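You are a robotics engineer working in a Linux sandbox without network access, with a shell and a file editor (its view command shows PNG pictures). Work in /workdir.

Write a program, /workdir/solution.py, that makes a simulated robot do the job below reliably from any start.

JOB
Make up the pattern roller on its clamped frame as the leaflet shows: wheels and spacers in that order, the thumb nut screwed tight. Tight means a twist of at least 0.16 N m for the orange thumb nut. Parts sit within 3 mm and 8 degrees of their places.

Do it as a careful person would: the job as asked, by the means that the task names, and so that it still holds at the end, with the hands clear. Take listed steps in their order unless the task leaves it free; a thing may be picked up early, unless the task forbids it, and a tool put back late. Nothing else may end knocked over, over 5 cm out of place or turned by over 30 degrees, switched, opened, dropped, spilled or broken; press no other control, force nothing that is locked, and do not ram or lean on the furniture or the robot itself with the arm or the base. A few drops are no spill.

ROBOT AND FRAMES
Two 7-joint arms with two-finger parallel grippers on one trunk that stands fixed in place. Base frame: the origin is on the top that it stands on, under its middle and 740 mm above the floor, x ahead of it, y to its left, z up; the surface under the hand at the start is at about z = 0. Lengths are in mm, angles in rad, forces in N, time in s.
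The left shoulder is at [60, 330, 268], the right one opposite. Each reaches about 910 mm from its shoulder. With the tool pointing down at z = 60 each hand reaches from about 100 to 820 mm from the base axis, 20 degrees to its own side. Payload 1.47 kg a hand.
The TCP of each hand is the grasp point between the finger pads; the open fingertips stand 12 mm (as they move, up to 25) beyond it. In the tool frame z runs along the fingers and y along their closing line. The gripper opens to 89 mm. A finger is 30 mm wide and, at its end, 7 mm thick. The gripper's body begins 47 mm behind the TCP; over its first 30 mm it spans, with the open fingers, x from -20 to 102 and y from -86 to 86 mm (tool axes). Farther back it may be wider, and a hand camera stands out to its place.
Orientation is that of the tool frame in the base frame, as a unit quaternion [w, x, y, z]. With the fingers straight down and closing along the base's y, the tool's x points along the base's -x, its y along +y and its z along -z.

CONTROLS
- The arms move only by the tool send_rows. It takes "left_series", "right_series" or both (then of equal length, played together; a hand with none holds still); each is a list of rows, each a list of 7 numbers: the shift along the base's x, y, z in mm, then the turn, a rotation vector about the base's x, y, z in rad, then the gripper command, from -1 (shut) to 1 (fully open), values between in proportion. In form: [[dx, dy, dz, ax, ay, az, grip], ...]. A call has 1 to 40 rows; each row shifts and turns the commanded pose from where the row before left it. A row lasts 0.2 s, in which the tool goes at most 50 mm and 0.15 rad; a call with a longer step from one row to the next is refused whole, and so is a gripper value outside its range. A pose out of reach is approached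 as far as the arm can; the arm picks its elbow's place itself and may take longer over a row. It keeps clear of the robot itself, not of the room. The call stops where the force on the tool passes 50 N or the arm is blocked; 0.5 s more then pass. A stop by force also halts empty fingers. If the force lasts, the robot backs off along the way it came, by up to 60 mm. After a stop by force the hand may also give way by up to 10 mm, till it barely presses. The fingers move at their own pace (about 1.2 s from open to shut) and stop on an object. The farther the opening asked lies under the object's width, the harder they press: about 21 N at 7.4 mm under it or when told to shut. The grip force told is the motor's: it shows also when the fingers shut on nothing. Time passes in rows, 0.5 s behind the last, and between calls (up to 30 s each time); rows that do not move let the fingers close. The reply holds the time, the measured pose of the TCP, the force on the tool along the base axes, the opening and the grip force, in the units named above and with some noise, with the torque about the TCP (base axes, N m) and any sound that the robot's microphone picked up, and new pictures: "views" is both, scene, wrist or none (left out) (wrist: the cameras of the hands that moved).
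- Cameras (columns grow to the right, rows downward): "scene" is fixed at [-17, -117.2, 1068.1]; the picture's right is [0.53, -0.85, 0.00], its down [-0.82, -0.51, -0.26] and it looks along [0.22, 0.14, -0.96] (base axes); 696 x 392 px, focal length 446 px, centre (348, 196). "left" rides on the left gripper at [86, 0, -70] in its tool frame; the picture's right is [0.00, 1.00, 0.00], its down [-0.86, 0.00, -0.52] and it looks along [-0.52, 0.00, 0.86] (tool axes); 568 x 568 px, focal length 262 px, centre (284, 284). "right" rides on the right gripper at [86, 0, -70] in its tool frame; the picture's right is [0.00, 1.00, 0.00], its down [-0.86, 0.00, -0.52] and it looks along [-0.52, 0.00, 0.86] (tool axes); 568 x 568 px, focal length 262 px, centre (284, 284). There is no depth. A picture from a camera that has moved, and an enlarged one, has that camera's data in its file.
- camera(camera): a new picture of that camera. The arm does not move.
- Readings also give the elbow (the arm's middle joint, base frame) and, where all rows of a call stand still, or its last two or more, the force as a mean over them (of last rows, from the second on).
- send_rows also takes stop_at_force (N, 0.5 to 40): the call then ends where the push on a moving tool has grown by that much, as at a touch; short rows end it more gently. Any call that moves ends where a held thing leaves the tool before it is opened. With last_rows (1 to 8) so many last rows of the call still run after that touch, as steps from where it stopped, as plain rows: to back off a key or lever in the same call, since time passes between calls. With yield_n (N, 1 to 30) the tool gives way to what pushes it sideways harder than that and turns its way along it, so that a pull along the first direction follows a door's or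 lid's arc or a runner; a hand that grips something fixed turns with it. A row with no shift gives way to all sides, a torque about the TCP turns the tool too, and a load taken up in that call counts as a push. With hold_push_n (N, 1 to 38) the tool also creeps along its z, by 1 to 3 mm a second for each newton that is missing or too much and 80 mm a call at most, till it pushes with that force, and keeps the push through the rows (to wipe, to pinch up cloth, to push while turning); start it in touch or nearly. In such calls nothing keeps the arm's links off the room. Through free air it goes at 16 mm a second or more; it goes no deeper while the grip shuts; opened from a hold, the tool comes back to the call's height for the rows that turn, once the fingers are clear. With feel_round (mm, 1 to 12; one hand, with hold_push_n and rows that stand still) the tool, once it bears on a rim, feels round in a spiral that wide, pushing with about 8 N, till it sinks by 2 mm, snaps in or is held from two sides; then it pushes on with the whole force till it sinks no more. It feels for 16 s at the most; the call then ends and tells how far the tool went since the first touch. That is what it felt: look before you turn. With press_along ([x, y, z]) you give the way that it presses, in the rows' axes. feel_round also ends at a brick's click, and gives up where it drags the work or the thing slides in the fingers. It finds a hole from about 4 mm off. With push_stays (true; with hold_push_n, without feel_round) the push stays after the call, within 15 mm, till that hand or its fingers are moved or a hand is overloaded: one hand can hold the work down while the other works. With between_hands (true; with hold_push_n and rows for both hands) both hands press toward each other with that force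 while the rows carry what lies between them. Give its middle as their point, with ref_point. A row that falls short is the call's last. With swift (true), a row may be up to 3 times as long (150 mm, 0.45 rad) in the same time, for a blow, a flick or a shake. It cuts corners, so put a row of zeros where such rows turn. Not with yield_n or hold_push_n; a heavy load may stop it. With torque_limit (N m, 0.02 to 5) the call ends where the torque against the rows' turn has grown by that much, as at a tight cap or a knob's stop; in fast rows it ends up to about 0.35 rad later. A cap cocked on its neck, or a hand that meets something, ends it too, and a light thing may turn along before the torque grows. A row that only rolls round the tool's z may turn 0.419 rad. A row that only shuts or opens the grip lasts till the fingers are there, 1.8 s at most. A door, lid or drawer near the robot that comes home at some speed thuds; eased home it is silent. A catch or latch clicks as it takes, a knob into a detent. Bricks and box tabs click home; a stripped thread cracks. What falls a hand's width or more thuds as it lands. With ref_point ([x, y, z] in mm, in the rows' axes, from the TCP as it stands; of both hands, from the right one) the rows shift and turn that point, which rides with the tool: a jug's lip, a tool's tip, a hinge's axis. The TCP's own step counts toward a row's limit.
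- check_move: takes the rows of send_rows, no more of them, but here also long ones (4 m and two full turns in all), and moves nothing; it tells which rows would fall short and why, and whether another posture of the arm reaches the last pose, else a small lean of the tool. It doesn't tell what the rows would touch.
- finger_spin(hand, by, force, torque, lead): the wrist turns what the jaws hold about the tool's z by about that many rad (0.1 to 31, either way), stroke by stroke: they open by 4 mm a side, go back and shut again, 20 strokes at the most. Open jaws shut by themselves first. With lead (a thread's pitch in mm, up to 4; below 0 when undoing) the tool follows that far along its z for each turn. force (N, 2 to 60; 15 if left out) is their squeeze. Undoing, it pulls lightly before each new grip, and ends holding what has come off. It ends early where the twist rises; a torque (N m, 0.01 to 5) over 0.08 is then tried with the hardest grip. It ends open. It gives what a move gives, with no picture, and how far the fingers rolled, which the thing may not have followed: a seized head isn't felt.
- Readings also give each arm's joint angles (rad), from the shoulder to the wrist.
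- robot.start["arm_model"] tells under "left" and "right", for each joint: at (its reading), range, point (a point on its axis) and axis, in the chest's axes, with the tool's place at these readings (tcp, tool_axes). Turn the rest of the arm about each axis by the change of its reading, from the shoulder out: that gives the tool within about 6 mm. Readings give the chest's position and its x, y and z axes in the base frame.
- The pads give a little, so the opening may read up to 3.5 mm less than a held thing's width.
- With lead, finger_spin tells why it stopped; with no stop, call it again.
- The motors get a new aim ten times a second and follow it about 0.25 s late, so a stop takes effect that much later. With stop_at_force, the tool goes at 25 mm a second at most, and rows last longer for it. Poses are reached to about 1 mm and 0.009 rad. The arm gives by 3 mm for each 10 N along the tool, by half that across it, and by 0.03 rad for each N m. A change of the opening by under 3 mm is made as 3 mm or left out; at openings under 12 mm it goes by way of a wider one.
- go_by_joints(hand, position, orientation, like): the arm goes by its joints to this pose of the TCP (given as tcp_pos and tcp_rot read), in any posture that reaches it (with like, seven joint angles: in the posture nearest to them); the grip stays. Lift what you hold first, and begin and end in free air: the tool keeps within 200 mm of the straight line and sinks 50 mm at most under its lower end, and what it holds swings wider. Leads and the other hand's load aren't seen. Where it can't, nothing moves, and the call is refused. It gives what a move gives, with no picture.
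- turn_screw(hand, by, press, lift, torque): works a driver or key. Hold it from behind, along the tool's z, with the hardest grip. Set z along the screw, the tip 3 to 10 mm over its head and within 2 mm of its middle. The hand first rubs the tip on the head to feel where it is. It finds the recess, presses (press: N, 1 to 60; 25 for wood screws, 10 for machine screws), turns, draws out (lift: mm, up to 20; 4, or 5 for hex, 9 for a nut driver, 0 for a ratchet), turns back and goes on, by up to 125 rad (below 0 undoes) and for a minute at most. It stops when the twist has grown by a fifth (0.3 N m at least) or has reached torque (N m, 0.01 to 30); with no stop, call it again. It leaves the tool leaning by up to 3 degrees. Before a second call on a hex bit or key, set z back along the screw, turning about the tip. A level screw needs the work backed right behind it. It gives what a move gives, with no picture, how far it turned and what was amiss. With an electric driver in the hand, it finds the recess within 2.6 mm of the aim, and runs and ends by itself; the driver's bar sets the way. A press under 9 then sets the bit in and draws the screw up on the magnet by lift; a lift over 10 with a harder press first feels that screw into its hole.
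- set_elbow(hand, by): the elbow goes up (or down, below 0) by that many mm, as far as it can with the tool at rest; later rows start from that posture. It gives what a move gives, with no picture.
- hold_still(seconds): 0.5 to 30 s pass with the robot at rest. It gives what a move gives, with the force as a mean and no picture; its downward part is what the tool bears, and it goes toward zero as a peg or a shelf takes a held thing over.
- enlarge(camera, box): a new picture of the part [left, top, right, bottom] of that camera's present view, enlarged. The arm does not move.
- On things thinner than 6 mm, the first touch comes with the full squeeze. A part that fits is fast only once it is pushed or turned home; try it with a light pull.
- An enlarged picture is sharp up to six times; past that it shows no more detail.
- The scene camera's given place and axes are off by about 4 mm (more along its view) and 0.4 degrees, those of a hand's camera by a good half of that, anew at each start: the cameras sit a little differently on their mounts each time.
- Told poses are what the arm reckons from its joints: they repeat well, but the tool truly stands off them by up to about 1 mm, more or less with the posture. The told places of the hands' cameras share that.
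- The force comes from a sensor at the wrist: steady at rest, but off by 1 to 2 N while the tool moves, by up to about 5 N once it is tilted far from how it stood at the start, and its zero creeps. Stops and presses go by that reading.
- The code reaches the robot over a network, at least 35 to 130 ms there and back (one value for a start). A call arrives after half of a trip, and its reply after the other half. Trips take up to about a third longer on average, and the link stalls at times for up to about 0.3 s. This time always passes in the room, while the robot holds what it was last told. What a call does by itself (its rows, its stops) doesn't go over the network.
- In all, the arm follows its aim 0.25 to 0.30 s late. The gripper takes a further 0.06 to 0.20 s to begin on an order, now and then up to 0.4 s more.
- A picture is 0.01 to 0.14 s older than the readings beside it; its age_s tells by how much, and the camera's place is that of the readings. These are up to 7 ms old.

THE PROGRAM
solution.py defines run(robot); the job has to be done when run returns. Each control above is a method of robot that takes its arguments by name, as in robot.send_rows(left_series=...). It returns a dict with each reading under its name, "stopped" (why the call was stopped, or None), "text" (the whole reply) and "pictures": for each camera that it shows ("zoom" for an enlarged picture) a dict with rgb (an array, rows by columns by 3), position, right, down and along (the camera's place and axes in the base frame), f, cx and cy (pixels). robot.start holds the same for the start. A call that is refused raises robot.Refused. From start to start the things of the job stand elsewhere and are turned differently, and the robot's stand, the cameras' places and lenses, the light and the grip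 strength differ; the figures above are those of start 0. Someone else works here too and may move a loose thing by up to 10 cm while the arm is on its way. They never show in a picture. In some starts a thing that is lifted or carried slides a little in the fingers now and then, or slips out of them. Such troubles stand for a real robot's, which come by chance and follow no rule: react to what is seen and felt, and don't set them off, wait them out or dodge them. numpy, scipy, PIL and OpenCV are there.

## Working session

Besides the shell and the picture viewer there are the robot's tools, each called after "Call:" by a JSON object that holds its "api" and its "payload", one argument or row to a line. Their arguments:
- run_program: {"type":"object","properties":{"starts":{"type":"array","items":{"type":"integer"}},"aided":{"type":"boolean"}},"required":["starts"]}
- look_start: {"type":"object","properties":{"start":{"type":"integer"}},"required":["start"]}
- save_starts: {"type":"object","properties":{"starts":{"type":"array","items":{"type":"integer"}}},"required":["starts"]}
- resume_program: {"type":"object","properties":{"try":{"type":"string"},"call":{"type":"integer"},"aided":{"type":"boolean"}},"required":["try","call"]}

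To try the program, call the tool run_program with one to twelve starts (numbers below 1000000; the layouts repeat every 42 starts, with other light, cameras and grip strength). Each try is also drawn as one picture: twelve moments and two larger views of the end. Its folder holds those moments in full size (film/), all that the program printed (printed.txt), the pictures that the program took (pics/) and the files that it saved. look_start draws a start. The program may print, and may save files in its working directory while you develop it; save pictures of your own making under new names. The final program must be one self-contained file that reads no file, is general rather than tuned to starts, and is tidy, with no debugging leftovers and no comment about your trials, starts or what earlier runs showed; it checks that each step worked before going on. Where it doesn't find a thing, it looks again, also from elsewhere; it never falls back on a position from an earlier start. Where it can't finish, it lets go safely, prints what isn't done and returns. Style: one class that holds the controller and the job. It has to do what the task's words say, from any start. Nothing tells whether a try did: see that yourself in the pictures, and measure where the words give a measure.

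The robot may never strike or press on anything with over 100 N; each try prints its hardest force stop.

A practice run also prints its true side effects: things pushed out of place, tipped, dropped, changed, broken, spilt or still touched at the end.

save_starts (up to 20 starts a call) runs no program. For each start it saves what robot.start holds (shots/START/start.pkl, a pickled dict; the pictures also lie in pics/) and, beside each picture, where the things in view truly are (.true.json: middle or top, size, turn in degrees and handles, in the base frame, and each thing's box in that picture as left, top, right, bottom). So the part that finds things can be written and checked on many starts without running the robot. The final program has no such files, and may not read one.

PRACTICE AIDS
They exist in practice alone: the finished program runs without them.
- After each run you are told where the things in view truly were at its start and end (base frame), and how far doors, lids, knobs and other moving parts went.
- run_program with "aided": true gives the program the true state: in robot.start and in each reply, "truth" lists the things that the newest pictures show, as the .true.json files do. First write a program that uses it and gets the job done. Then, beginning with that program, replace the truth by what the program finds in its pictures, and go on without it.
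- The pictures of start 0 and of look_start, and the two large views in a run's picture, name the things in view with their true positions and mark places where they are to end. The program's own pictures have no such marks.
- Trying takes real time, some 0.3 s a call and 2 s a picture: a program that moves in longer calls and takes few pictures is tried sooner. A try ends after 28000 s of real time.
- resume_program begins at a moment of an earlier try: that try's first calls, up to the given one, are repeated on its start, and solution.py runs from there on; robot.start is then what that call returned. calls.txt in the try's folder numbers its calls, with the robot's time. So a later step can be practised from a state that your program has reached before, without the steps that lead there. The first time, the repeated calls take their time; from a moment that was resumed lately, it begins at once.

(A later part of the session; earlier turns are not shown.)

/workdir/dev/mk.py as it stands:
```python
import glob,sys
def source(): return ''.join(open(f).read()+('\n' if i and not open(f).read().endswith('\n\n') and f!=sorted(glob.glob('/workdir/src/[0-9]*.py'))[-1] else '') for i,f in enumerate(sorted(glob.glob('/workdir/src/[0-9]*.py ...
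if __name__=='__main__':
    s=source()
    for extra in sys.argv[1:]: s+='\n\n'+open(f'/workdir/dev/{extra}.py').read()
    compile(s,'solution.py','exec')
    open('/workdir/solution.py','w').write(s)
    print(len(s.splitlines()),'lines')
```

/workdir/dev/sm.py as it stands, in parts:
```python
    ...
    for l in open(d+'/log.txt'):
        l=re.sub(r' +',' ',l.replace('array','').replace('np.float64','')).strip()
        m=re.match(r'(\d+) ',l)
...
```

```bash
cd /workdir && ls -la runs/031_start1022* 2>&1 | head; ls runs/031_start1023; awk '{print}' runs/031_start1023/calls.txt | cut -c1-110 | awk 'NR%1==0' | grep -v go_by_joints | head -230 | awk '{printf "%s | ", $0; if (NR%3==0) print ""}' | cut -c1-330
```

```text
ls: cannot access 'runs/031_start1022*': No such file or directory
calls.txt
film
film.png
pics
printed.txt
solution.py
6 11.0 s camera | 7 11.1 s camera | 8 11.1 s camera | 
11 17.2 s camera | 17 29.1 s camera | 18 32.5 s send_rows | 
24 41.0 s enlarge | 26 44.6 s enlarge | 28 46.0 s enlarge | 
30 48.8 s enlarge | 32 51.7 s enlarge | 34 53.0 s enlarge | 
35 53.5 s camera | 36 55.4 s send_rows | 45 66.9 s enlarge | 
47 69.8 s enlarge | 49 71.1 s enlarge | 51 73.9 s enlarge | 
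53 76.7 s enlarge | 55 78.1 s enlarge | 56 78.4 s camera | 
57 79.6 s send_rows | 63 88.5 s camera | 64 88.6 s enlarge | 
65 91.1 s send_rows | 66 92.6 s send_rows | 67 93.6 s send_rows | 
68 95.4 s send_rows | 69 97.5 s send_rows | 70 100.7 s send_rows | 
71 102.0 s send_rows | 74 105.3 s camera | 75 107.1 s send_rows | 
79 114.2 s camera | 80 114.3 s enlarge | 81 116.9 s send_rows | 
82 118.3 s send_rows | 83 119.3 s send_rows | 84 121.6 s send_rows | 
85 124.9 s send_rows | 92 143.6 s enlarge | 93 145.3 s send_rows | 
94 146.5 s send_rows | 95 147.6 s send_rows | 96 148.8 s send_rows | 
97 151.8 s send_rows | 98 153.1 s send_rows | 99 158.1 s send_rows | 
102 159.8 s enlarge | 103 161.7 s send_rows | 105 163.3 s camera | 
106 163.4 s enlarge | 107 166.0 s send_rows | 108 167.4 s send_rows | 
109 168.5 s send_rows | 110 170.1 s send_rows | 111 173.3 s send_rows | 
114 176.0 s enlarge | 115 177.8 s send_rows | 116 179.0 s send_rows | 
117 180.0 s send_rows | 118 181.3 s send_rows | 119 188.5 s send_rows | 
120 189.4 s send_rows | 121 190.6 s send_rows | 122 196.0 s send_rows | 
125 197.7 s enlarge | 130 205.4 s send_rows | 134 211.5 s camera | 
135 211.6 s enlarge | 136 215.2 s send_rows | 137 216.6 s send_rows | 
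138 217.6 s send_rows | 139 219.6 s send_rows | 140 222.8 s send_rows | 
143 226.7 s enlarge | 144 228.5 s send_rows | 145 229.8 s send_rows | 
146 230.9 s send_rows | 147 232.3 s send_rows | 148 239.5 s send_rows | 
149 240.4 s send_rows | 150 241.6 s send_rows | 151 246.8 s send_rows | 
154 248.6 s enlarge | 155 252.5 s send_rows | 158 255.4 s camera | 
159 256.4 s send_rows | 162 259.1 s camera | 163 259.2 s enlarge | 
164 261.8 s send_rows | 165 263.2 s send_rows | 166 264.2 s send_rows | 
167 265.7 s send_rows | 168 269.1 s send_rows | 171 272.7 s enlarge | 
172 274.2 s send_rows | 173 275.4 s send_rows | 174 276.4 s send_rows | 
175 277.8 s send_rows | 176 284.8 s send_rows | 177 285.7 s send_rows | 
178 286.9 s send_rows | 179 292.1 s send_rows | 182 294.2 s enlarge | 
183 296.1 s send_rows | 185 298.1 s camera | 186 298.2 s enlarge | 
187 300.8 s send_rows | 188 302.4 s send_rows | 189 303.5 s send_rows | 
190 305.7 s send_rows | 191 309.0 s send_rows | 194 312.1 s enlarge | 
195 313.9 s send_rows | 196 315.1 s send_rows | 197 316.2 s send_rows | 
198 317.6 s send_rows | 199 324.5 s send_rows | 200 325.4 s send_rows | 
201 326.6 s send_rows | 202 331.6 s send_rows | 205 333.4 s enlarge | 
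208 339.2 s send_rows | 213 344.6 s camera | 214 344.8 s enlarge | 
215 347.3 s send_rows | 216 348.8 s send_rows | 217 349.8 s send_rows | 
218 351.2 s send_rows | 219 354.4 s send_rows | 222 357.5 s enlarge | 
223 359.2 s send_rows | 224 360.5 s send_rows | 225 361.5 s send_rows | 
226 362.7 s send_rows | 227 363.9 s send_rows | 228 365.1 s send_rows | 
229 367.9 s send_rows | 232 369.7 s enlarge | 233 371.6 s send_rows | 
236 374.2 s camera | 237 374.4 s enlarge | 238 377.0 s send_rows | 
239 378.4 s send_rows | 240 379.4 s send_rows | 241 381.4 s send_rows | 
242 384.6 s send_rows | 245 387.2 s enlarge | 246 388.9 s send_rows | 
247 390.2 s send_rows | 248 391.2 s send_rows | 249 392.5 s send_rows | 
250 399.6 s send_rows | 251 400.7 s send_rows | 252 402.4 s send_rows | 
253 406.1 s send_rows | 256 407.8 s enlarge | 257 414.2 s send_rows | 
263 423.7 s camera | 264 423.8 s enlarge | 265 427.4 s send_rows | 
266 429.3 s send_rows | 267 430.5 s send_rows | 268 435.1 s send_rows | 
269 441.1 s send_rows | 274 451.3 s camera | 275 451.4 s enlarge | 
276 454.0 s send_rows | 277 455.1 s send_rows | 278 457.5 s send_rows | 
279 463.5 s send_rows | 284 471.1 s camera | 285 471.2 s enlarge | 
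286 473.8 s send_rows | 287 475.1 s send_rows | 288 477.6 s send_rows | 
295 497.2 s send_rows | 304 513.5 s camera | 305 513.6 s enlarge | 
306 516.2 s send_rows | 307 517.4 s send_rows | 308 519.9 s send_rows | 
320 557.1 s send_rows | 329 567.9 s camera | 330 568.0 s enlarge | 
331 572.0 s send_rows | 332 574.0 s send_rows | 333 575.7 s send_rows | 
334 581.3 s send_rows | 335 587.3 s send_rows | 339 592.8 s camera | 
340 592.9 s enlarge | 341 596.7 s send_rows | 342 598.5 s send_rows | 
343 599.9 s send_rows | 344 601.1 s send_rows | 345 606.4 s send_rows | 
355 630.9 s send_rows | 356 632.5 s send_rows | 357 633.7 s send_rows | 
358 637.1 s send_rows | 359 638.2 s send_rows | 362 640.9 s camera | 
363 641.1 s enlarge | 364 643.7 s send_rows | 365 645.1 s send_rows | 
366 646.1 s send_rows | 367 647.5 s send_rows | 368 651.0 s send_rows | 
371 655.7 s enlarge | 372 657.3 s send_rows | 373 658.5 s send_rows | 
374 659.6 s send_rows | 375 660.9 s send_rows | 376 665.7 s send_rows | 
377 667.9 s send_rows | 378 669.1 s send_rows | 379 671.6 s send_rows | 
382 674.5 s enlarge | 393 689.9 s enlarge | 394 691.1 s send_rows | 
396 694.4 s send_rows | 397 761.0 s finger_spin | 398 825.0 s finger_spin | 
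399 850.3 s finger_spin | 400 851.9 s send_rows | 401 853.1 s send_rows | 
402 854.3 s send_rows | 403 857.2 s send_rows | 
```

View /workdir/runs/031_start1023/film.png

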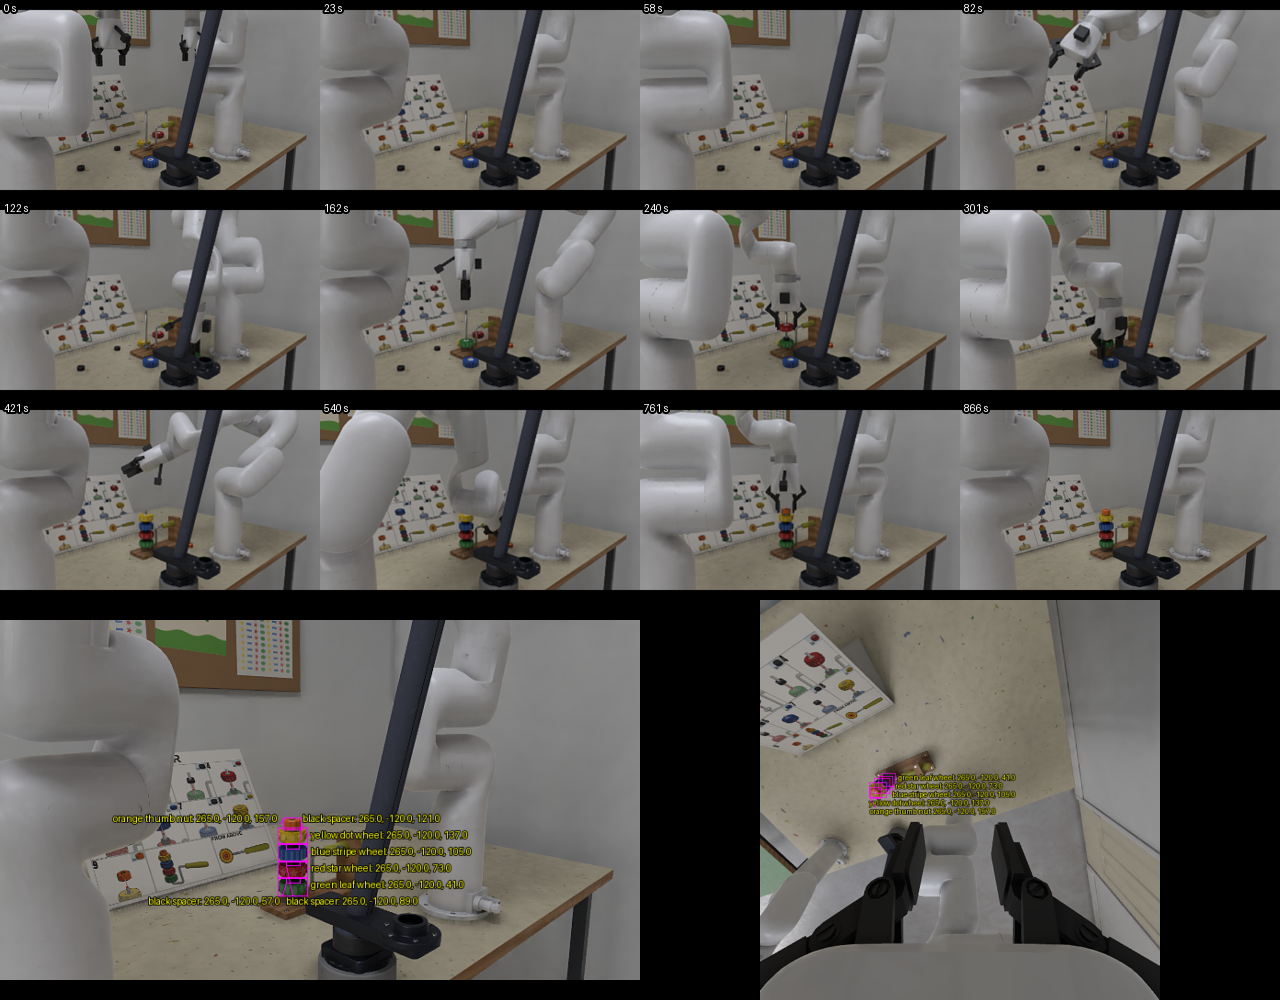

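```bash
cd /workdir && python3 dev/mk.py trace
```

```text
1677 lines
```

Call:
{"api": "run_program", "payload": {
  "starts": [1023,1014],
  "aided": true
}}

```text
start 1023: the program ran to its end; ended at 764 s after 367 calls; force stops 0; side effects: none; picture: runs/032_start1023/film.png
truly, at the start (base frame, mm): green leaf wheel middle [168.0, -191.0, 10.0], turned 62.0 degrees; black spacer middle [306.0, 116.0, 6.0], turned 25.0 degrees; red star wheel middle [375.0, -282.0, 10.0], turned 37.0 degrees; black spacer middle [369.0, -63.0, 6.0], turned -45.0 degrees; blue stripe wheel middle [180.0, -65.0, 10.0], turned 121.0 degrees; black spacer middle [362.0, -397.0, 6.0], turned -46.0 degrees; yellow dot wheel middle [334.0, -165.0, 10.0], turned -98.0 degrees; orange thumb nut middle [200.0, -285.0, 8.0], turned 18.0 degrees; leaflet middle [575.0, -58.0, 133.0], turned -88.0 degrees
truly, at the end (base frame, mm): green leaf wheel middle [265.0, -120.0, 41.0], turned -78.0 degrees; black spacer middle [265.0, -120.0, 89.0], turned 37.0 degrees; red star wheel middle [265.0, -120.0, 73.0], turned 54.0 degrees; black spacer middle [265.0, -120.0, 57.0], turned -36.0 degrees; blue stripe wheel middle [265.0, -120.0, 105.0], turned 68.0 degrees; black spacer middle [265.0, -120.0, 121.0], turned 15.0 degrees; yellow dot wheel middle [265.0, -120.0, 137.0], turned -61.0 degrees; orange thumb nut middle [265.0, -120.0, 157.0], turned -16.0 degrees
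The nut took a twist of 0.22 N m.
Done: the axle holds green, spacer, red, spacer, blue, spacer, yellow and the tight nut.

start 1014: the program ran to its end; ended at 797 s after 371 calls; force stops 0; side effects: none; picture: runs/032_start1014/film.png
truly, at the start (base frame, mm): green leaf wheel middle [126.0, -220.0, 10.0], turned -168.0 degrees; black spacer middle [305.0, -78.0, 6.0], turned 26.0 degrees; red star wheel middle [331.0, -345.0, 10.0], turned 170.0 degrees; black spacer middle [308.0, 174.0, 6.0], turned 128.0 degrees; blue stripe wheel middle [32.0, 162.0, 10.0], turned -97.0 degrees; black spacer middle [386.0, -212.0, 6.0], turned -151.0 degrees; yellow dot wheel middle [299.0, -164.0, 10.0], turned 9.0 degrees; orange thumb nut middle [368.0, -72.0, 8.0], turned 161.0 degrees; leaflet middle [543.0, -88.0, 133.0], turned -97.0 degrees
truly, at the end (base frame, mm): green leaf wheel middle [215.0, -70.0, 41.0], turned -105.0 degrees; black spacer middle [215.0, -70.0, 57.0], turned 25.0 degrees; red star wheel middle [215.0, -70.0, 73.0], turned -127.0 degrees; blue stripe wheel middle [215.0, -70.0, 105.0], turned 169.0 degrees; black spacer middle [215.0, -70.0, 89.0], turned 178.0 degrees; yellow dot wheel middle [215.0, -70.0, 137.0], turned -35.0 degrees; orange thumb nut middle [215.0, -70.0, 157.0], turned 144.0 degrees
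Trouble: the spacer part slipped out of the fingers.
The nut took a twist of 0.25 N m.
Done: the axle holds green, spacer, red, spacer, blue, spacer, yellow and the tight nut.
```

```bash
cd /workdir && cp dev/final_candidate.py solution.py && python3 dev/sm.py 032 | cut -c1-240; cat dev/lg.sh; n=$(grep -n "checkpoint.*add.*nut" runs/032_start1023/log.txt | cut -d: -f1); tail -n +$n runs/032_start1023/log.txt | grep -v -E "go_by_joints|## route" | sed 's/array//g; s/np.float64//g; s/  */ /g' | cut -c1-260 | head -70
```

```text
===== 032_start1014
45 45 76.9 send_rows l {g: 5.0} [ 2.93 -7.3 -15.43 -0. ] -> [ 124.3 -211.2 42.4] F [-1.2, 1.1, -0.2] Tz 0.06 w 65.9 0.1 {'stopped': "stopped in row 4 (left hand): F the row's line, as far along as the tool got", 'stopped in row 4 (le
46 ## pick [] False 5.8s
52 ## pick [] False 1.2s
258 258 468.3 send_rows r {g: 15.0} [ 0.33 0.04 64.92 -0. ] -> [308.1 175.1 81.6] F [-1.3, 0.2, 0.1] Tz 0.0 w 0.0 18.9 { row 11 (right hand): the held thing left the tool; the commanded pose is now the measured one', 'stopped in row 1
258 ## pick RAISED RuntimeError('the spacer part slipped out of the fingers')
262 ## find_part ['spacer'] (([215.19, -70.17, 122.11]), ([0., 0., 1.]), 0.25, 'guess', ([214.91, -69.33, 121. ]), [([215.0, -70.0, 57.0], 0), ([308.0, 166.0, 6.0], 0), ([215.0, -70.0, 89.0], 0)]) 0.4s
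264 ## find_part ['spacer'] (([215.07, -68.44, 121.92]), ([0., 0., 1.]), 0.22, 'guess', ([214.91, -69.33, 121. ]), [([215.0, -70.0, 57.0], 0), ([308.0, 166.0, 6.0], 0), ([215.0, -70.0, 89.0], 0)]) 0.4s
267 ## find_part ['spacer'] (([215.22, -70.66, 122.18]), ([0., 0., 1.]), 0.23, 'guess', ([214.91, -69.33, 121. ]), [([215.0, -70.0, 57.0], 0), ([308.0, 166.0, 6.0], 0), ([215.0, -70.0, 89.0], 0)]) 0.3s
267 ## height_on_axle ['right', 'spacer'] None 1.2s
339 339 608.2 send_rows l {'hold_push_n': 7, 'feel_round': 5, 'press_along': [0, 0, -1]} [0. 0. 0. 0.] -> [215.3 -69.7 184.3] F [-3.7, 3.3, 7.8] Tz 0.02 w 30.0 28.3 {'the left tool went since the first touch': [0.0, 0.2, -0.6]}
340 340 610.5 send_rows l {'torque_limit': 0.12, 'ref_point': [-0.04335361180474706, 0.06838938638883008, -29.114229449736882]} [ 0. 0. -0.2 -1. ] -> [215.3 -69.8 184.1] F [-3.9, 2.8, 7.6] Tz 0.03 w 30.0 28.0
calls 371 failed routes 2
===== 032_start1023
148 ## pick [] False 0.4s
267 267 430.9 send_rows l {g: 5.0} [ 4.08 -6.58 -20.92 0. ] -> [ 188.9 -268. 55.2] F [0.3, -0.4, 0.6] Tz 0.0 w 45.6 0.1 {'left SHORT': "row 4 (row 4: the arm would meet the robot's body; short by 4.0 mm and 0.0 rad)"}
268 ## pick [] False 3.7s
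288 288 476.3 send_rows r {g: 5.0} [ -0.74 0.42 -19.66 0. ] -> [ 191.1 -278.2 48.4] F [-0.8, -0.1, 0.1] Tz 0.02 w 44.4 0.0 {'right SHORT': "row 1 (row 1: the arm would meet the robot's body; short by 4.0 mm and 0.0 rad)"}
289 ## pick [] False 8.2s
calls 367 failed routes 1
#!/bin/bash
# lg.sh run from to
awk -v a=$2 -v b=$3 '/^[0-9]/{n=$1} n>=a&&n<=b' /workdir/runs/$1*/log.txt | grep -vE "roll_range" | sed "s/array//g; s/np.float64//g; s/  */ /g; s/'stop_at_force'/g/; s/send_rows/rows/; s/go_by_joints/go/; s/'stopped': .stopped in//" | cut -c1-${4:-210}
== checkpoint 247 add ('nut',)
## plan_grasp ['nut'] left cost 5.4 False at [ 198.79 -286.32 8. ] tilt 0.82 lean 0.00 head -1.08 open 45.0 q [-2.2 0.51 0.77 2.36 -0.13 -0.33 -0.4 ] 6.0s
252 408.1 send_rows l {} [0. 0. 0. 0.] -> [307.3 434.9 629.7] F [0.1, 0.3, 0.0] Tz 0.0 w 45.6 0.0 
264 camera {'camera': 'left'} {'taken': ''}
## note_parts [] ('left', 'nut(198,-285)~6', 718) 0.0s
265 enlarge {'camera': 'left', 'box': [236, 267, 326, 357]} {'6.31 times; it has an f, cx and cy of its own': ''}
## find_part ['nut'] (([ 198.47, -284.72, 8. ]), ([0., 0., 1.]), 0.71, 'guess', ([ 198.36, -284.85, 8. ]), [([200.0, -285.0, 8.0], 0)]) 0.5s
266 429.5 send_rows l {'stop_at_force': 5.0} [ 8.8 -16.05 -51.53 -0. ] -> [ 186.9 -264. 67.4] F [0.3, -0.4, 0.5] Tz 0.01 w 45.6 0.0 
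267 430.9 send_rows l {'stop_at_force': 5.0} [ 4.08 -6.58 -20.92 0. ] -> [ 188.9 -268. 55.2] F [0.3, -0.4, 0.6] Tz 0.0 w 45.6 0.1 {'left hand out of reach, approached as far as the arm can': "row 4 (row 4: the arm would meet the robot's body; short by 4.0 mm a
268 434.3 send_rows l {'stop_at_force': 15.0} [-11.12 22.33 64.34 0. ] -> [ 177.9 -245.2 119. ] F [0.6, -0.2, 0.3] Tz -0.04 w 45.6 0.0 
## pick [] False 3.7s
## plan_grasp ['nut'] right cost 5.3 False at [ 198.47 -284.72 8. ] tilt -0.12 lean 0.00 head 2.51 open 45.0 q [ 1.42 -0.74 -0.45 2.83 2.66 -1.08 1.96] 5.7s
275 458.3 send_rows r {} [0. 0. 0. 0.] -> [ 306.8 -435. 629.8] F [-0.6, -0.4, 0.0] Tz 0.01 w 44.4 0.1 
284 camera {'camera': 'right'} {'taken': ''}
## note_parts [] ('right', 'nut(200,-285)~7', 698) 0.1s
285 enlarge {'camera': 'right', 'box': [238, 186, 328, 276]} {'6.31 times; it has an f, cx and cy of its own': ''}
## find_part ['nut'] (([ 199.86, -285.45, 8. ]), ([0., 0., 1.]), 0.7, 'guess', ([ 199.66, -285.22, 8. ]), [([200.0, -285.0, 8.0], 0)]) 0.4s
286 473.4 send_rows r {'stop_at_force': 5.0} [ 1.54 -0.59 -79.43 -0. ] -> [ 190.4 -278. 81.4] F [-1.0, -0.3, 0.1] Tz 0.02 w 44.4 0.0 
287 475.5 send_rows r {'stop_at_force': 5.0} [ 0.61 -0.95 -32.05 0. ] -> [ 191.8 -279.4 49.2] F [-0.8, 0.0, 0.0] Tz 0.01 w 44.4 0.1 
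288 476.3 send_rows r {'stop_at_force': 5.0} [ -0.74 0.42 -19.66 0. ] -> [ 191.1 -278.2 48.4] F [-0.8, -0.1, 0.1] Tz 0.02 w 44.4 0.0 {'right hand out of reach, approached as far as the arm can': "row 1 (row 1: the arm would meet the robot's body; short by 4.0 
289 481.6 send_rows r {'stop_at_force': 15.0} [ -0.33 -0.57 113.21 -0. ] -> [ 191.1 -278.8 161.1] F [-0.6, -0.1, 0.3] Tz 0.01 w 44.4 0.1 
## pick [] False 8.2s
## plan_grasp ['nut'] right cost 6.0 False at [ 199.86 -285.45 8. ] tilt 1.10 lean 0.00 head -1.10 open 45.0 q [ 2.93 0.52 -1.29 2.78 -0.07 1.19 2.56] 5.5s
290 487.8 send_rows r {} [0. 0. 0. 0.] -> [ 191.2 -278.7 161. ] F [-0.5, 0.0, 0.1] Tz 0.01 w 44.4 0.1 
303 camera {'camera': 'right'} {'taken': ''}
## note_parts [] ('right', 'nut(200,-286)~6', 683) 0.0s
304 enlarge {'camera': 'right', 'box': [238, 270, 329, 361]} {'6.24 times; it has an f, cx and cy of its own': ''}
## find_part ['nut'] (([ 200.24, -286.1 , 8. ]), ([0., 0., 1.]), 0.69, 'guess', ([ 200.12, -285.93, 8. ]), [([200.0, -285.0, 8.0], 0)]) 0.4s
305 512.7 send_rows r {'stop_at_force': 5.0} [ 10.07 -20.28 -21.95 -0. ] -> [ 185.7 -257.6 43.5] F [-0.3, 0.3, 0.2] Tz 0.01 w 44.4 0.1 
306 513.9 send_rows r {'stop_at_force': 5.0} [ 3.99 -7.91 -10.72 -0. ] -> [ 189.2 -265.5 32.6] F [0.1, 0.5, -0.1] Tz -0.04 w 44.4 0.0 
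307 514.9 send_rows r {'stop_at_force': 5.0} [ 2.95 -4.82 -5.51 -0. ] -> [ 191.9 -270.1 26.6] F [0.0, 0.1, 0.1] Tz 0.0 w 44.4 0.0 
308 516.1 send_rows r {} [0. 0. 0. 0.] -> [ 191.8 -270. 26.6] F [-0.2, 0.5, 0.9] Tz 0.01 w 30.4 27.9 
309 519.0 send_rows r {'stop_at_force': 15.0} [-16.1 31.79 38.4 0.01] -> [ 175.4 -238.4 65.6] F [-0.6, 0.2, -0.1] Tz 0.07 w 30.4 27.7 
## pick [] True 4.4s
## plan_grasp ['nut'] left cost 0.4 True at [260. 40. 8.] tilt 0.00 lean 0.00 head -0.92 open 57.0 q [-0.97 -0.16 -0. 2.64 -0. 0.65 -0.05] 0.1s
## plan_relay ['right'] right cost 0.5 at [260. 40. 0.] tilt 1.10 lean 0.00 head -1.83 open 45.0 q [ 1.52 1.17 -0.69 1. 0.24 2.18 2.68] 0.2s
315 530.4 send_rows r {'stop_at_force': 4.0} [ 0.37 -0.78 -53.2 0. ] -> [264.8 56.4 38.5] F [0.9, -1.6, 1.2] Tz -0.17 w 30.4 28.2 
316 531.9 send_rows r {'stop_at_force': 3.0} [ -0.13 1.02 -14.9 -0. ] -> [265. 57.2 26.4] F [1.0, -1.3, 2.5] Tz -0.15 w 30.4 27.6 {'stopped': "stopped in row 3 (right hand): the force on the tool changed by as much as was asked; the commanded pose now lies on 
317 533.1 send_rows r {} [0. 0. 0. 0.] -> [264.9 57.2 26.4] F [0.7, -1.1, 1.9] Tz -0.14 w 45.6 0.1 
318 536.5 send_rows r {'stop_at_force': 15.0} [-0.23 0.22 65.2 -0.01] -> [264.7 57.4 92.7] F [1.2, -1.4, 1.1] Tz -0.22 w 45.6 0.0 
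## plan_grasp ['nut'] left cost 0.4 True at [260. 40. 8.] tilt 0.00 lean 0.00 head -0.92 open 57.0 q [-0.97 -0.16 -0. 2.64 -0. 0.65 -0.05] 0.1s
323 545.1 send_rows l {} [0. 0. 0. 0.] -> [306.6 434.6 630.4] F [0.3, -0.3, 0.6] Tz 0.0 w 56.4 0.0 
328 camera {'camera': 'left'} {'taken': ''}
## note_parts [] ('left', 'nut(260,41)~6', 664) 0.0s
329 enlarge {'camera': 'left', 'box': [233, 226, 326, 319]} {'6.11 times; it has an f, cx and cy of its own': ''}
## find_part ['nut'] (([259.51, 41.15, 8. ]), ([0., 0., 1.]), 0.78, 'guess', ([259.87, 40.89, 8. ]), [([260.0, 41.0, 8.0], 0)]) 0.4s
330 555.0 send_rows l {'stop_at_force': 5.0} [ -0.79 1.05 -38.89 -0. ] -> [259.4 41.1 54.6] F [-0.2, 0.2, 0.2] Tz 0.01 w 56.4 0.1 
331 556.5 send_rows l {'stop_at_force': 5.0} [ 0.11 0.05 -15.64 -0. ] -> [259.4 40.8 39.4] F [-0.1, 0.0, 0.1] Tz 0.0 w 56.4 0.0 
332 557.8 send_rows l {'stop_at_force': 5.0} [ 0.11 0.35 -10.19 0.01] -> [259.4 41.1 28.8] F [-0.1, -0.8, 0.3] Tz 0.0 w 56.4 0.1 
333 559.4 send_rows l {} [0. 0. 0. 0.] -> [259.3 40.9 28.8] F [0.3, -0.5, 0.3] Tz 0.0 w 30.4 27.8 
334 562.8 send_rows l {'stop_at_force': 15.0} [ 0.21 0.25 65.41 -0. ] -> [259.7 41.7 95.1] F [0.3, -0.2, 0.2] Tz -0.01 w 30.4 28.2 
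## pick [] True 0.6s
337 enlarge {'camera': 'left', 'box': [213, 269, 346, 403]} {'4.24 times; it has an f, cx and cy of its own': ''}
## find_part ['nut'] (([ 264.2 , -119.5 , 205.62]), ([ 0.01, -0.01, 1. ]), 0.76, 'guess', ([ 265.97, -119.39, 206.4 ]), [([266.0, -120.0, 207.0], 0)]) 0.5s
## inspect_load ['left'] (True, namespace(kind='nut', middle=([-0.56, 0. , 21.19]), tilt=(0.007517725331762282))) 0.5s
338 567.1 send_rows l {'stop_at_force': 8.0} [ -1.5 -1.19 -14.01 0. ] -> [ 264. -121. 212.6] F [-0.2, 0.0, 0.2] Tz 0.0 w 30.4 27.7 
339 568.4 send_rows l {'stop_at_force': 8.0} [ 0.4 0.41 -10.41 -0. ] -> [ 263.9 -120. 202.2] F [-0.1, -0.5, 0.2] Tz 0.01 w 30.4 27.8 
340 569.4 send_rows l {'stop_at_force': 8.0} [ 0.5 -0.59 -7.01 -0. ] -> [ 265.1 -120.9 194.9] F [0.0, -0.1, 0.3] Tz 0.01 w 30.4 27.9 
341 570.7 send_rows l {'stop_at_force': 4.0} [ -0.7 0.31 -13.71 0. ] -> [ 265. -120.3 189.3] F [-0.4, 0.7, 0.2] Tz 0.0 w 30.4 28.5 {'stopped': "stopped in row 3 (left hand): the force on the tool changed by as much as was asked; the commanded pose now lies on 
342 577.1 send_rows l {'hold_push_n': 7, 'feel_round': 5, 'press_along': [0, 0, -1]} [0. 0. 0. 0.] -> [ 264.8 -119.7 185.4] F [0.2, 0.2, 0.9] Tz 0.0 w 30.4 27.6 {'stopped': 'stopped in row 5 (left hand): it sank and bears again, or is held from two sides; the 
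## slip_on ['left'] True 0.6s
## roll_range ['left'] [(-1.0), (1.0)] 0.0s
343 579.6 send_rows l {'torque_limit': 0.12, 'ref_point': [-0.3942284671074958, 0.3996253691436493, -29.188622290970443]} [ 0. 0. -0.2 -1. ] -> [ 265.2 -119.5 185.2] F [3.9, 0.1, -0.1] Tz 0.0 w 30.4 27.7 
344 580.8 send_rows l {} [0. 0. 0. 0.] -> [ 263.4 -119.7 185.1] F [0.1, 0.0, 0.5] Tz 0.0 w 46.4 0.1 
345 583.2 send_rows l {'stop_at_force': 15.0} [ 0. 0. 41.9 0. ] -> [ 263.9 -119.8 227.6] F [0.2, 0.1, 0.2] Tz 0.0 w 46.4 0.0 
## roll_range ['left'] [(-1.5), (1.5)] 0.0s
348 enlarge {'camera': 'left', 'box': [235, 241, 331, 337]} {'5.92 times; it has an f, cx and cy of its own': ''}
## find_part ['nut'] (([ 263.69, -119.88, 163.58]), ([0., 0., 1.]), 0.79, 'guess', ([ 264.12, -120.31, 163. ]), [([265.0, -120.0, 164.0], 0)]) 0.4s
## height_on_axle ['left', 'nut'] 155.57676543191778 0.5s
== checkpoint 348 tighten ()
```

```bash
cd /workdir && md5sum solution.py runs/031_start1023/solution.py
```

```text
83cea38197660f1d50f85c299c25de51  solution.py
83cea38197660f1d50f85c299c25de51  runs/031_start1023/solution.py
```

Call:
{"api": "run_program", "payload": {
  "starts": [1024,1025,1026,1027,1028,1029,1030,1031,1032,1033,1034,1035]
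}}

```text
start 1024: the program ran to its end; ended at 713 s after 349 calls; force stops 0; side effects: none; picture: runs/033_start1024/film.png
truly, at the start (base frame, mm): green leaf wheel middle [513.0, 79.0, 10.0], turned 166.0 degrees; black spacer middle [809.0, 3.0, 6.0], turned 179.0 degrees; red star wheel middle [104.0, -89.0, 10.0], turned -138.0 degrees; black spacer middle [681.0, 16.0, 6.0], turned 80.0 degrees; blue stripe wheel middle [644.0, 234.0, 10.0], turned -150.0 degrees; black spacer middle [223.0, 126.0, 6.0], turned 75.0 degrees; yellow dot wheel middle [609.0, 24.0, 10.0], turned 11.0 degrees; orange thumb nut middle [339.0, 170.0, 8.0], turned 69.0 degrees; leaflet middle [523.0, -208.0, 133.0], turned 160.0 degrees
truly, at the end (base frame, mm): green leaf wheel middle [430.0, 85.0, 41.0], turned 138.0 degrees; black spacer middle [430.0, 85.0, 121.0], turned 94.0 degrees; red star wheel middle [430.0, 85.0, 73.0], turned -89.0 degrees; blue stripe wheel middle [430.0, 85.0, 105.0], turned -173.0 degrees; yellow dot wheel middle [430.0, 85.0, 137.0], turned 26.0 degrees; orange thumb nut middle [430.0, 85.0, 157.0], turned 145.0 degrees
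Trouble: the green part slipped out of the fingers.
Trouble: the spacer part slipped out of the fingers.
The nut took a twist of 0.21 N m.
Done: the axle holds green, spacer, red, spacer, blue, spacer, yellow and the tight nut.

start 1025: the program ran to its end; ended at 801 s after 391 calls; force stops 1, the hardest at 50 N; side effects: none; picture: runs/033_start1025/film.png
truly, at the start (base frame, mm): green leaf wheel middle [102.0, 499.0, 10.0], turned -13.0 degrees; black spacer middle [199.0, 353.0, 6.0], turned -34.0 degrees; red star wheel middle [157.0, -249.0, 10.0], turned -57.0 degrees; black spacer middle [305.0, 394.0, 6.0], turned 158.0 degrees; blue stripe wheel middle [285.0, 208.0, 10.0], turned 51.0 degrees; black spacer middle [335.0, -150.0, 6.0], turned 27.0 degrees; yellow dot wheel middle [148.0, 208.0, 10.0], turned 77.0 degrees; orange thumb nut middle [105.0, 7.0, 8.0], turned 166.0 degrees; leaflet middle [561.0, 85.0, 133.0], turned -100.0 degrees
truly, at the end (base frame, mm): green leaf wheel middle [215.0, 130.0, 41.0], turned 100.0 degrees; black spacer middle [215.0, 130.0, 57.0], turned -11.0 degrees; red star wheel middle [215.0, 130.0, 73.0], turned -77.0 degrees; black spacer middle [215.0, 130.0, 89.0], turned -51.0 degrees; blue stripe wheel middle [215.0, 130.0, 105.0], turned 56.0 degrees; black spacer middle [215.0, 130.0, 121.0], turned 51.0 degrees; yellow dot wheel middle [215.0, 130.0, 137.0], turned 39.0 degrees; orange thumb nut middle [215.0, 130.0, 157.0], turned 33.0 degrees
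The nut took a twist of 0.21 N m.
Done: the axle holds green, spacer, red, spacer, blue, spacer, yellow and the tight nut.

start 1026: the program ran to its end; ended at 1739 s after 909 calls; force stops 0; side effects: none; picture: runs/033_start1026/film.png
truly, at the start (base frame, mm): green leaf wheel middle [189.0, -105.0, 10.0], turned 149.0 degrees; black spacer middle [-106.0, -106.0, 6.0], turned 14.0 degrees; red star wheel middle [394.0, -413.0, 10.0], turned 90.0 degrees; black spacer middle [284.0, -301.0, 6.0], turned 8.0 degrees; blue stripe wheel middle [12.0, -168.0, 10.0], turned -154.0 degrees; black spacer middle [551.0, -396.0, 6.0], turned 169.0 degrees; yellow dot wheel middle [184.0, 154.0, 10.0], turned 79.0 degrees; orange thumb nut middle [602.0, -272.0, 8.0], turned 177.0 degrees; leaflet middle [486.0, 19.0, 133.0], turned -40.0 degrees
truly, at the end (base frame, mm): green leaf wheel middle [272.0, -180.0, 41.0], turned -113.0 degrees; black spacer middle [-106.0, -106.0, 6.0], turned 14.0 degrees; red star wheel middle [272.0, -180.0, 73.0], turned -151.0 degrees; blue stripe wheel middle [731.0, -54.0, 26.0], turned -109.0 degrees; black spacer middle [272.0, -181.0, 89.0], turned -153.0 degrees; yellow dot wheel middle [184.0, 154.0, 10.0], turned 79.0 degrees; orange thumb nut middle [602.0, -272.0, 8.0], turned 177.0 degrees
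Trouble: the blue part slipped out of the fingers.
Trouble: no blue part is to be found.
Trouble: no blue part is to be found.
Trouble: no blue part is to be found.
Trouble: no blue part is to be found.
Trouble: no blue part is to be found.
Trouble: no blue part is to be found.
Trouble: the right arm found no free way.
Not done: the blue part could not be put on the axle.  The axle holds green, spacer, red, spacer; the nut is not known to be tight.

start 1027: the program ran to its end; ended at 961 s after 434 calls; force stops 0; side effects: none; picture: runs/033_start1027/film.png
truly, at the start (base frame, mm): green leaf wheel middle [243.0, 413.0, 10.0], turned -44.0 degrees; black spacer middle [236.0, 97.0, 6.0], turned 179.0 degrees; red star wheel middle [199.0, -341.0, 10.0], turned 29.0 degrees; black spacer middle [206.0, 341.0, 6.0], turned -74.0 degrees; blue stripe wheel middle [211.0, 201.0, 10.0], turned -100.0 degrees; black spacer middle [276.0, -48.0, 6.0], turned 36.0 degrees; yellow dot wheel middle [300.0, 232.0, 10.0], turned -159.0 degrees; orange thumb nut middle [344.0, -103.0, 8.0], turned -52.0 degrees; leaflet middle [537.0, 28.0, 133.0], turned -75.0 degrees
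truly, at the end (base frame, mm): green leaf wheel middle [215.0, 30.0, 41.0], turned 142.0 degrees; red star wheel middle [215.0, 30.0, 73.0], turned -33.0 degrees; blue stripe wheel middle [215.0, 30.0, 105.0], turned -55.0 degrees; black spacer middle [215.0, 30.0, 121.0], turned -12.0 degrees; yellow dot wheel middle [215.0, 30.0, 137.0], turned -91.0 degrees; orange thumb nut middle [215.0, 30.0, 157.0], turned -30.0 degrees
Trouble: the spacer part slipped out of the fingers.
The nut took a twist of 0.28 N m.
Done: the axle holds green, spacer, red, spacer, blue, spacer, yellow and the tight nut.

start 1028: the program ran to its end; ended at 675 s after 294 calls; force stops 0; side effects: none; picture: runs/033_start1028/film.png
truly, at the start (base frame, mm): green leaf wheel middle [120.0, -44.0, 10.0], turned 115.0 degrees; red star wheel middle [276.0, -111.0, 10.0], turned -60.0 degrees; black spacer middle [-8.0, 404.0, 6.0], turned 119.0 degrees; blue stripe wheel middle [349.0, 228.0, 10.0], turned 56.0 degrees; black spacer middle [159.0, -178.0, 6.0], turned -99.0 degrees; yellow dot wheel middle [128.0, 91.0, 10.0], turned -168.0 degrees; orange thumb nut middle [345.0, 84.0, 8.0], turned -119.0 degrees; leaflet middle [536.0, 111.0, 133.0], turned -95.0 degrees
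truly, at the end (base frame, mm): green leaf wheel middle [215.0, 130.0, 41.0], turned 5.0 degrees; black spacer middle [215.0, 130.0, 57.0], turned -4.0 degrees; red star wheel middle [215.0, 130.0, 73.0], turned 13.0 degrees; black spacer middle [215.0, 130.0, 121.0], turned 112.0 degrees; blue stripe wheel middle [215.0, 130.0, 105.0], turned 65.0 degrees; black spacer middle [215.0, 130.0, 89.0], turned 49.0 degrees; yellow dot wheel middle [215.0, 130.0, 137.0], turned 110.0 degrees; orange thumb nut middle [215.0, 130.0, 157.0], turned -104.0 degrees
The nut took a twist of 0.31 N m.
Done: the axle holds green, spacer, red, spacer, blue, spacer, yellow and the tight nut.

start 1029: the program ran to its end; ended at 615 s after 289 calls; force stops 0; side effects: none; picture: runs/033_start1029/film.png
truly, at the start (base frame, mm): green leaf wheel middle [230.0, -33.0, 10.0], turned 135.0 degrees; black spacer middle [162.0, 93.0, 6.0], turned 178.0 degrees; red star wheel middle [385.0, -301.0, 10.0], turned 106.0 degrees; black spacer middle [379.0, -45.0, 6.0], turned 141.0 degrees; blue stripe wheel middle [382.0, -149.0, 10.0], turned 68.0 degrees; black spacer middle [214.0, -341.0, 6.0], turned -100.0 degrees; yellow dot wheel middle [269.0, 151.0, 10.0], turned 42.0 degrees; orange thumb nut middle [143.0, -226.0, 8.0], turned -67.0 degrees; leaflet middle [559.0, -155.0, 133.0], turned -84.0 degrees
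truly, at the end (base frame, mm): green leaf wheel middle [265.0, -120.0, 41.0], turned -178.0 degrees; black spacer middle [265.0, -120.0, 121.0], turned -126.0 degrees; red star wheel middle [265.0, -120.0, 73.0], turned -126.0 degrees; blue stripe wheel middle [265.0, -120.0, 105.0], turned 61.0 degrees; black spacer middle [265.0, -120.0, 89.0], turned -168.0 degrees; yellow dot wheel middle [265.0, -120.0, 137.0], turned 20.0 degrees; orange thumb nut middle [265.0, -120.0, 157.0], turned 161.0 degrees
The nut took a twist of 0.27 N m.
Done: the axle holds green, spacer, red, spacer, blue, spacer, yellow and the tight nut.

start 1030: the program ran to its end; ended at 633 s after 299 calls; force stops 0; side effects: none; picture: runs/033_start1030/film.png
truly, at the start (base frame, mm): green leaf wheel middle [494.0, -27.0, 10.0], turned -56.0 degrees; black spacer middle [472.0, 208.0, 6.0], turned 73.0 degrees; red star wheel middle [79.0, 92.0, 10.0], turned 16.0 degrees; black spacer middle [806.0, 23.0, 6.0], turned 166.0 degrees; blue stripe wheel middle [704.0, 35.0, 10.0], turned -31.0 degrees; black spacer middle [316.0, 63.0, 6.0], turned -76.0 degrees; yellow dot wheel middle [304.0, 142.0, 10.0], turned 90.0 degrees; orange thumb nut middle [235.0, -16.0, 8.0], turned -133.0 degrees; leaflet middle [589.0, -245.0, 133.0], turned -168.0 degrees
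truly, at the end (base frame, mm): green leaf wheel middle [530.0, 85.0, 41.0], turned -165.0 degrees; red star wheel middle [530.0, 85.0, 73.0], turned -51.0 degrees; black spacer middle [530.0, 85.0, 121.0], turned -173.0 degrees; blue stripe wheel middle [530.0, 85.0, 105.0], turned -32.0 degrees; yellow dot wheel middle [530.0, 85.0, 137.0], turned -38.0 degrees; orange thumb nut middle [530.0, 85.0, 157.0], turned -149.0 degrees
The nut took a twist of 0.27 N m.
Done: the axle holds green, spacer, red, spacer, blue, spacer, yellow and the tight nut.

start 1031: the program ran to its end; ended at 567 s after 267 calls; force stops 0; side effects: none; picture: runs/033_start1031/film.png
truly, at the start (base frame, mm): green leaf wheel middle [387.0, -209.0, 10.0], turned -7.0 degrees; black spacer middle [391.0, 33.0, 6.0], turned -29.0 degrees; red star wheel middle [250.0, -584.0, 10.0], turned 100.0 degrees; black spacer middle [412.0, 149.0, 6.0], turned 156.0 degrees; blue stripe wheel middle [226.0, 3.0, 10.0], turned -149.0 degrees; black spacer middle [464.0, -317.0, 6.0], turned -5.0 degrees; yellow dot wheel middle [227.0, 199.0, 10.0], turned -173.0 degrees; orange thumb nut middle [425.0, -426.0, 8.0], turned 32.0 degrees; leaflet middle [627.0, -213.0, 133.0], turned -100.0 degrees
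truly, at the end (base frame, mm): green leaf wheel middle [265.0, -120.0, 41.0], turned 63.0 degrees; black spacer middle [265.0, -120.0, 57.0], turned -49.0 degrees; red star wheel middle [265.0, -120.0, 73.0], turned -72.0 degrees; black spacer middle [265.0, -120.0, 121.0], turned 149.0 degrees; blue stripe wheel middle [265.0, -120.0, 105.0], turned -164.0 degrees; yellow dot wheel middle [265.0, -120.0, 137.0], turned 157.0 degrees; orange thumb nut middle [265.0, -120.0, 157.0], turned 99.0 degrees
The nut took a twist of 0.27 N m.
Done: the axle holds green, spacer, red, spacer, blue, spacer, yellow and the tight nut.

start 1032: the program ran to its end; ended at 633 s after 289 calls; force stops 0; side effects: none; picture: runs/033_start1032/film.png
truly, at the start (base frame, mm): green leaf wheel middle [603.0, 218.0, 10.0], turned -154.0 degrees; black spacer middle [574.0, -93.0, 6.0], turned 120.0 degrees; red star wheel middle [142.0, -21.0, 10.0], turned 138.0 degrees; black spacer middle [570.0, -42.0, 6.0], turned -88.0 degrees; blue stripe wheel middle [835.0, 155.0, 10.0], turned 104.0 degrees; black spacer middle [361.0, 281.0, 6.0], turned -106.0 degrees; yellow dot wheel middle [347.0, 169.0, 10.0], turned -59.0 degrees; orange thumb nut middle [557.0, 19.0, 8.0], turned -127.0 degrees; leaflet middle [572.0, -251.0, 133.0], turned -173.0 degrees
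truly, at the end (base frame, mm): green leaf wheel middle [530.0, 85.0, 41.0], turned -87.0 degrees; red star wheel middle [530.0, 85.0, 73.0], turned 159.0 degrees; blue stripe wheel middle [530.0, 85.0, 105.0], turned 94.0 degrees; black spacer middle [530.0, 85.0, 121.0], turned -129.0 degrees; yellow dot wheel middle [530.0, 85.0, 137.0], turned -74.0 degrees; orange thumb nut middle [530.0, 85.0, 157.0], turned 9.0 degrees
The nut took a twist of 0.39 N m.
Done: the axle holds green, spacer, red, spacer, blue, spacer, yellow and the tight nut.

start 1033: the program ran to its end; ended at 611 s after 284 calls; force stops 0; side effects: none; picture: runs/033_start1033/film.png
truly, at the start (base frame, mm): green leaf wheel middle [331.0, -215.0, 10.0], turned -76.0 degrees; black spacer middle [403.0, -2.0, 6.0], turned -85.0 degrees; red star wheel middle [841.0, -79.0, 10.0], turned 123.0 degrees; black spacer middle [355.0, -155.0, 6.0], turned -81.0 degrees; blue stripe wheel middle [106.0, -166.0, 10.0], turned 160.0 degrees; black spacer middle [577.0, 3.0, 6.0], turned 115.0 degrees; yellow dot wheel middle [160.0, 38.0, 10.0], turned -29.0 degrees; orange thumb nut middle [665.0, -171.0, 8.0], turned -61.0 degrees; leaflet middle [555.0, 230.0, 133.0], turned 15.0 degrees
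truly, at the end (base frame, mm): green leaf wheel middle [470.0, -85.0, 41.0], turned 31.0 degrees; black spacer middle [470.0, -85.0, 57.0], turned -108.0 degrees; red star wheel middle [470.0, -85.0, 73.0], turned -13.0 degrees; black spacer middle [470.0, -85.0, 89.0], turned -67.0 degrees; blue stripe wheel middle [470.0, -85.0, 105.0], turned -102.0 degrees; black spacer middle [470.0, -85.0, 121.0], turned 100.0 degrees; yellow dot wheel middle [470.0, -85.0, 137.0], turned -66.0 degrees; orange thumb nut middle [470.0, -85.0, 157.0], turned 16.0 degrees
The nut took a twist of 0.22 N m.
Done: the axle holds green, spacer, red, spacer, blue, spacer, yellow and the tight nut.

start 1034: the program ran to its end; ended at 674 s after 328 calls; force stops 0; side effects: none; picture: runs/033_start1034/film.png
truly, at the start (base frame, mm): green leaf wheel middle [213.0, 82.0, 10.0], turned 33.0 degrees; black spacer middle [341.0, 93.0, 6.0], turned -150.0 degrees; red star wheel middle [81.0, -134.0, 10.0], turned 85.0 degrees; black spacer middle [291.0, -213.0, 6.0], turned 166.0 degrees; blue stripe wheel middle [248.0, 217.0, 10.0], turned -155.0 degrees; black spacer middle [358.0, -423.0, 6.0], turned -142.0 degrees; yellow dot wheel middle [135.0, 205.0, 10.0], turned 107.0 degrees; orange thumb nut middle [12.0, -194.0, 8.0], turned -104.0 degrees; leaflet middle [527.0, 10.0, 133.0], turned -83.0 degrees
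truly, at the end (base frame, mm): green leaf wheel middle [215.0, -70.0, 41.0], turned 108.0 degrees; red star wheel middle [215.0, -70.0, 73.0], turned 87.0 degrees; blue stripe wheel middle [215.0, -70.0, 105.0], turned -88.0 degrees; yellow dot wheel middle [215.0, -70.0, 137.0], turned 47.0 degrees; orange thumb nut middle [215.0, -70.0, 157.0], turned -31.0 degrees
The nut took a twist of 0.22 N m.
Done: the axle holds green, spacer, red, spacer, blue, spacer, yellow and the tight nut.

start 1035: the program ran to its end; ended at 640 s after 311 calls; force stops 0; side effects: none; picture: runs/033_start1035/film.png
truly, at the start (base frame, mm): green leaf wheel middle [215.0, 95.0, 10.0], turned 1.0 degrees; black spacer middle [280.0, 48.0, 6.0], turned -107.0 degrees; red star wheel middle [261.0, -477.0, 10.0], turned -177.0 degrees; black spacer middle [103.0, 42.0, 6.0], turned 30.0 degrees; blue stripe wheel middle [276.0, 223.0, 10.0], turned -52.0 degrees; black spacer middle [333.0, -80.0, 6.0], turned 113.0 degrees; orange thumb nut middle [281.0, -398.0, 8.0], turned -82.0 degrees; leaflet middle [536.0, -69.0, 133.0], turned -80.0 degrees
truly, at the end (base frame, mm): green leaf wheel middle [215.0, -70.0, 41.0], turned 73.0 degrees; black spacer middle [215.0, -70.0, 89.0], turned -108.0 degrees; red star wheel middle [215.0, -70.0, 73.0], turned -75.0 degrees; black spacer middle [215.0, -70.0, 121.0], turned 85.0 degrees; blue stripe wheel middle [215.0, -70.0, 105.0], turned -59.0 degrees; black spacer middle [215.0, -70.0, 57.0], turned 123.0 degrees; yellow dot wheel middle [215.0, -70.0, 137.0], turned -68.0 degrees; orange thumb nut middle [215.0, -70.0, 157.0], turned 82.0 degrees
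Trouble: the spacer part slipped out of the fingers.
Trouble: the spacer part slipped out of the fingers.
The nut took a twist of 0.22 N m.
Done: the axle holds green, spacer, red, spacer, blue, spacer, yellow and the tight nut.
```

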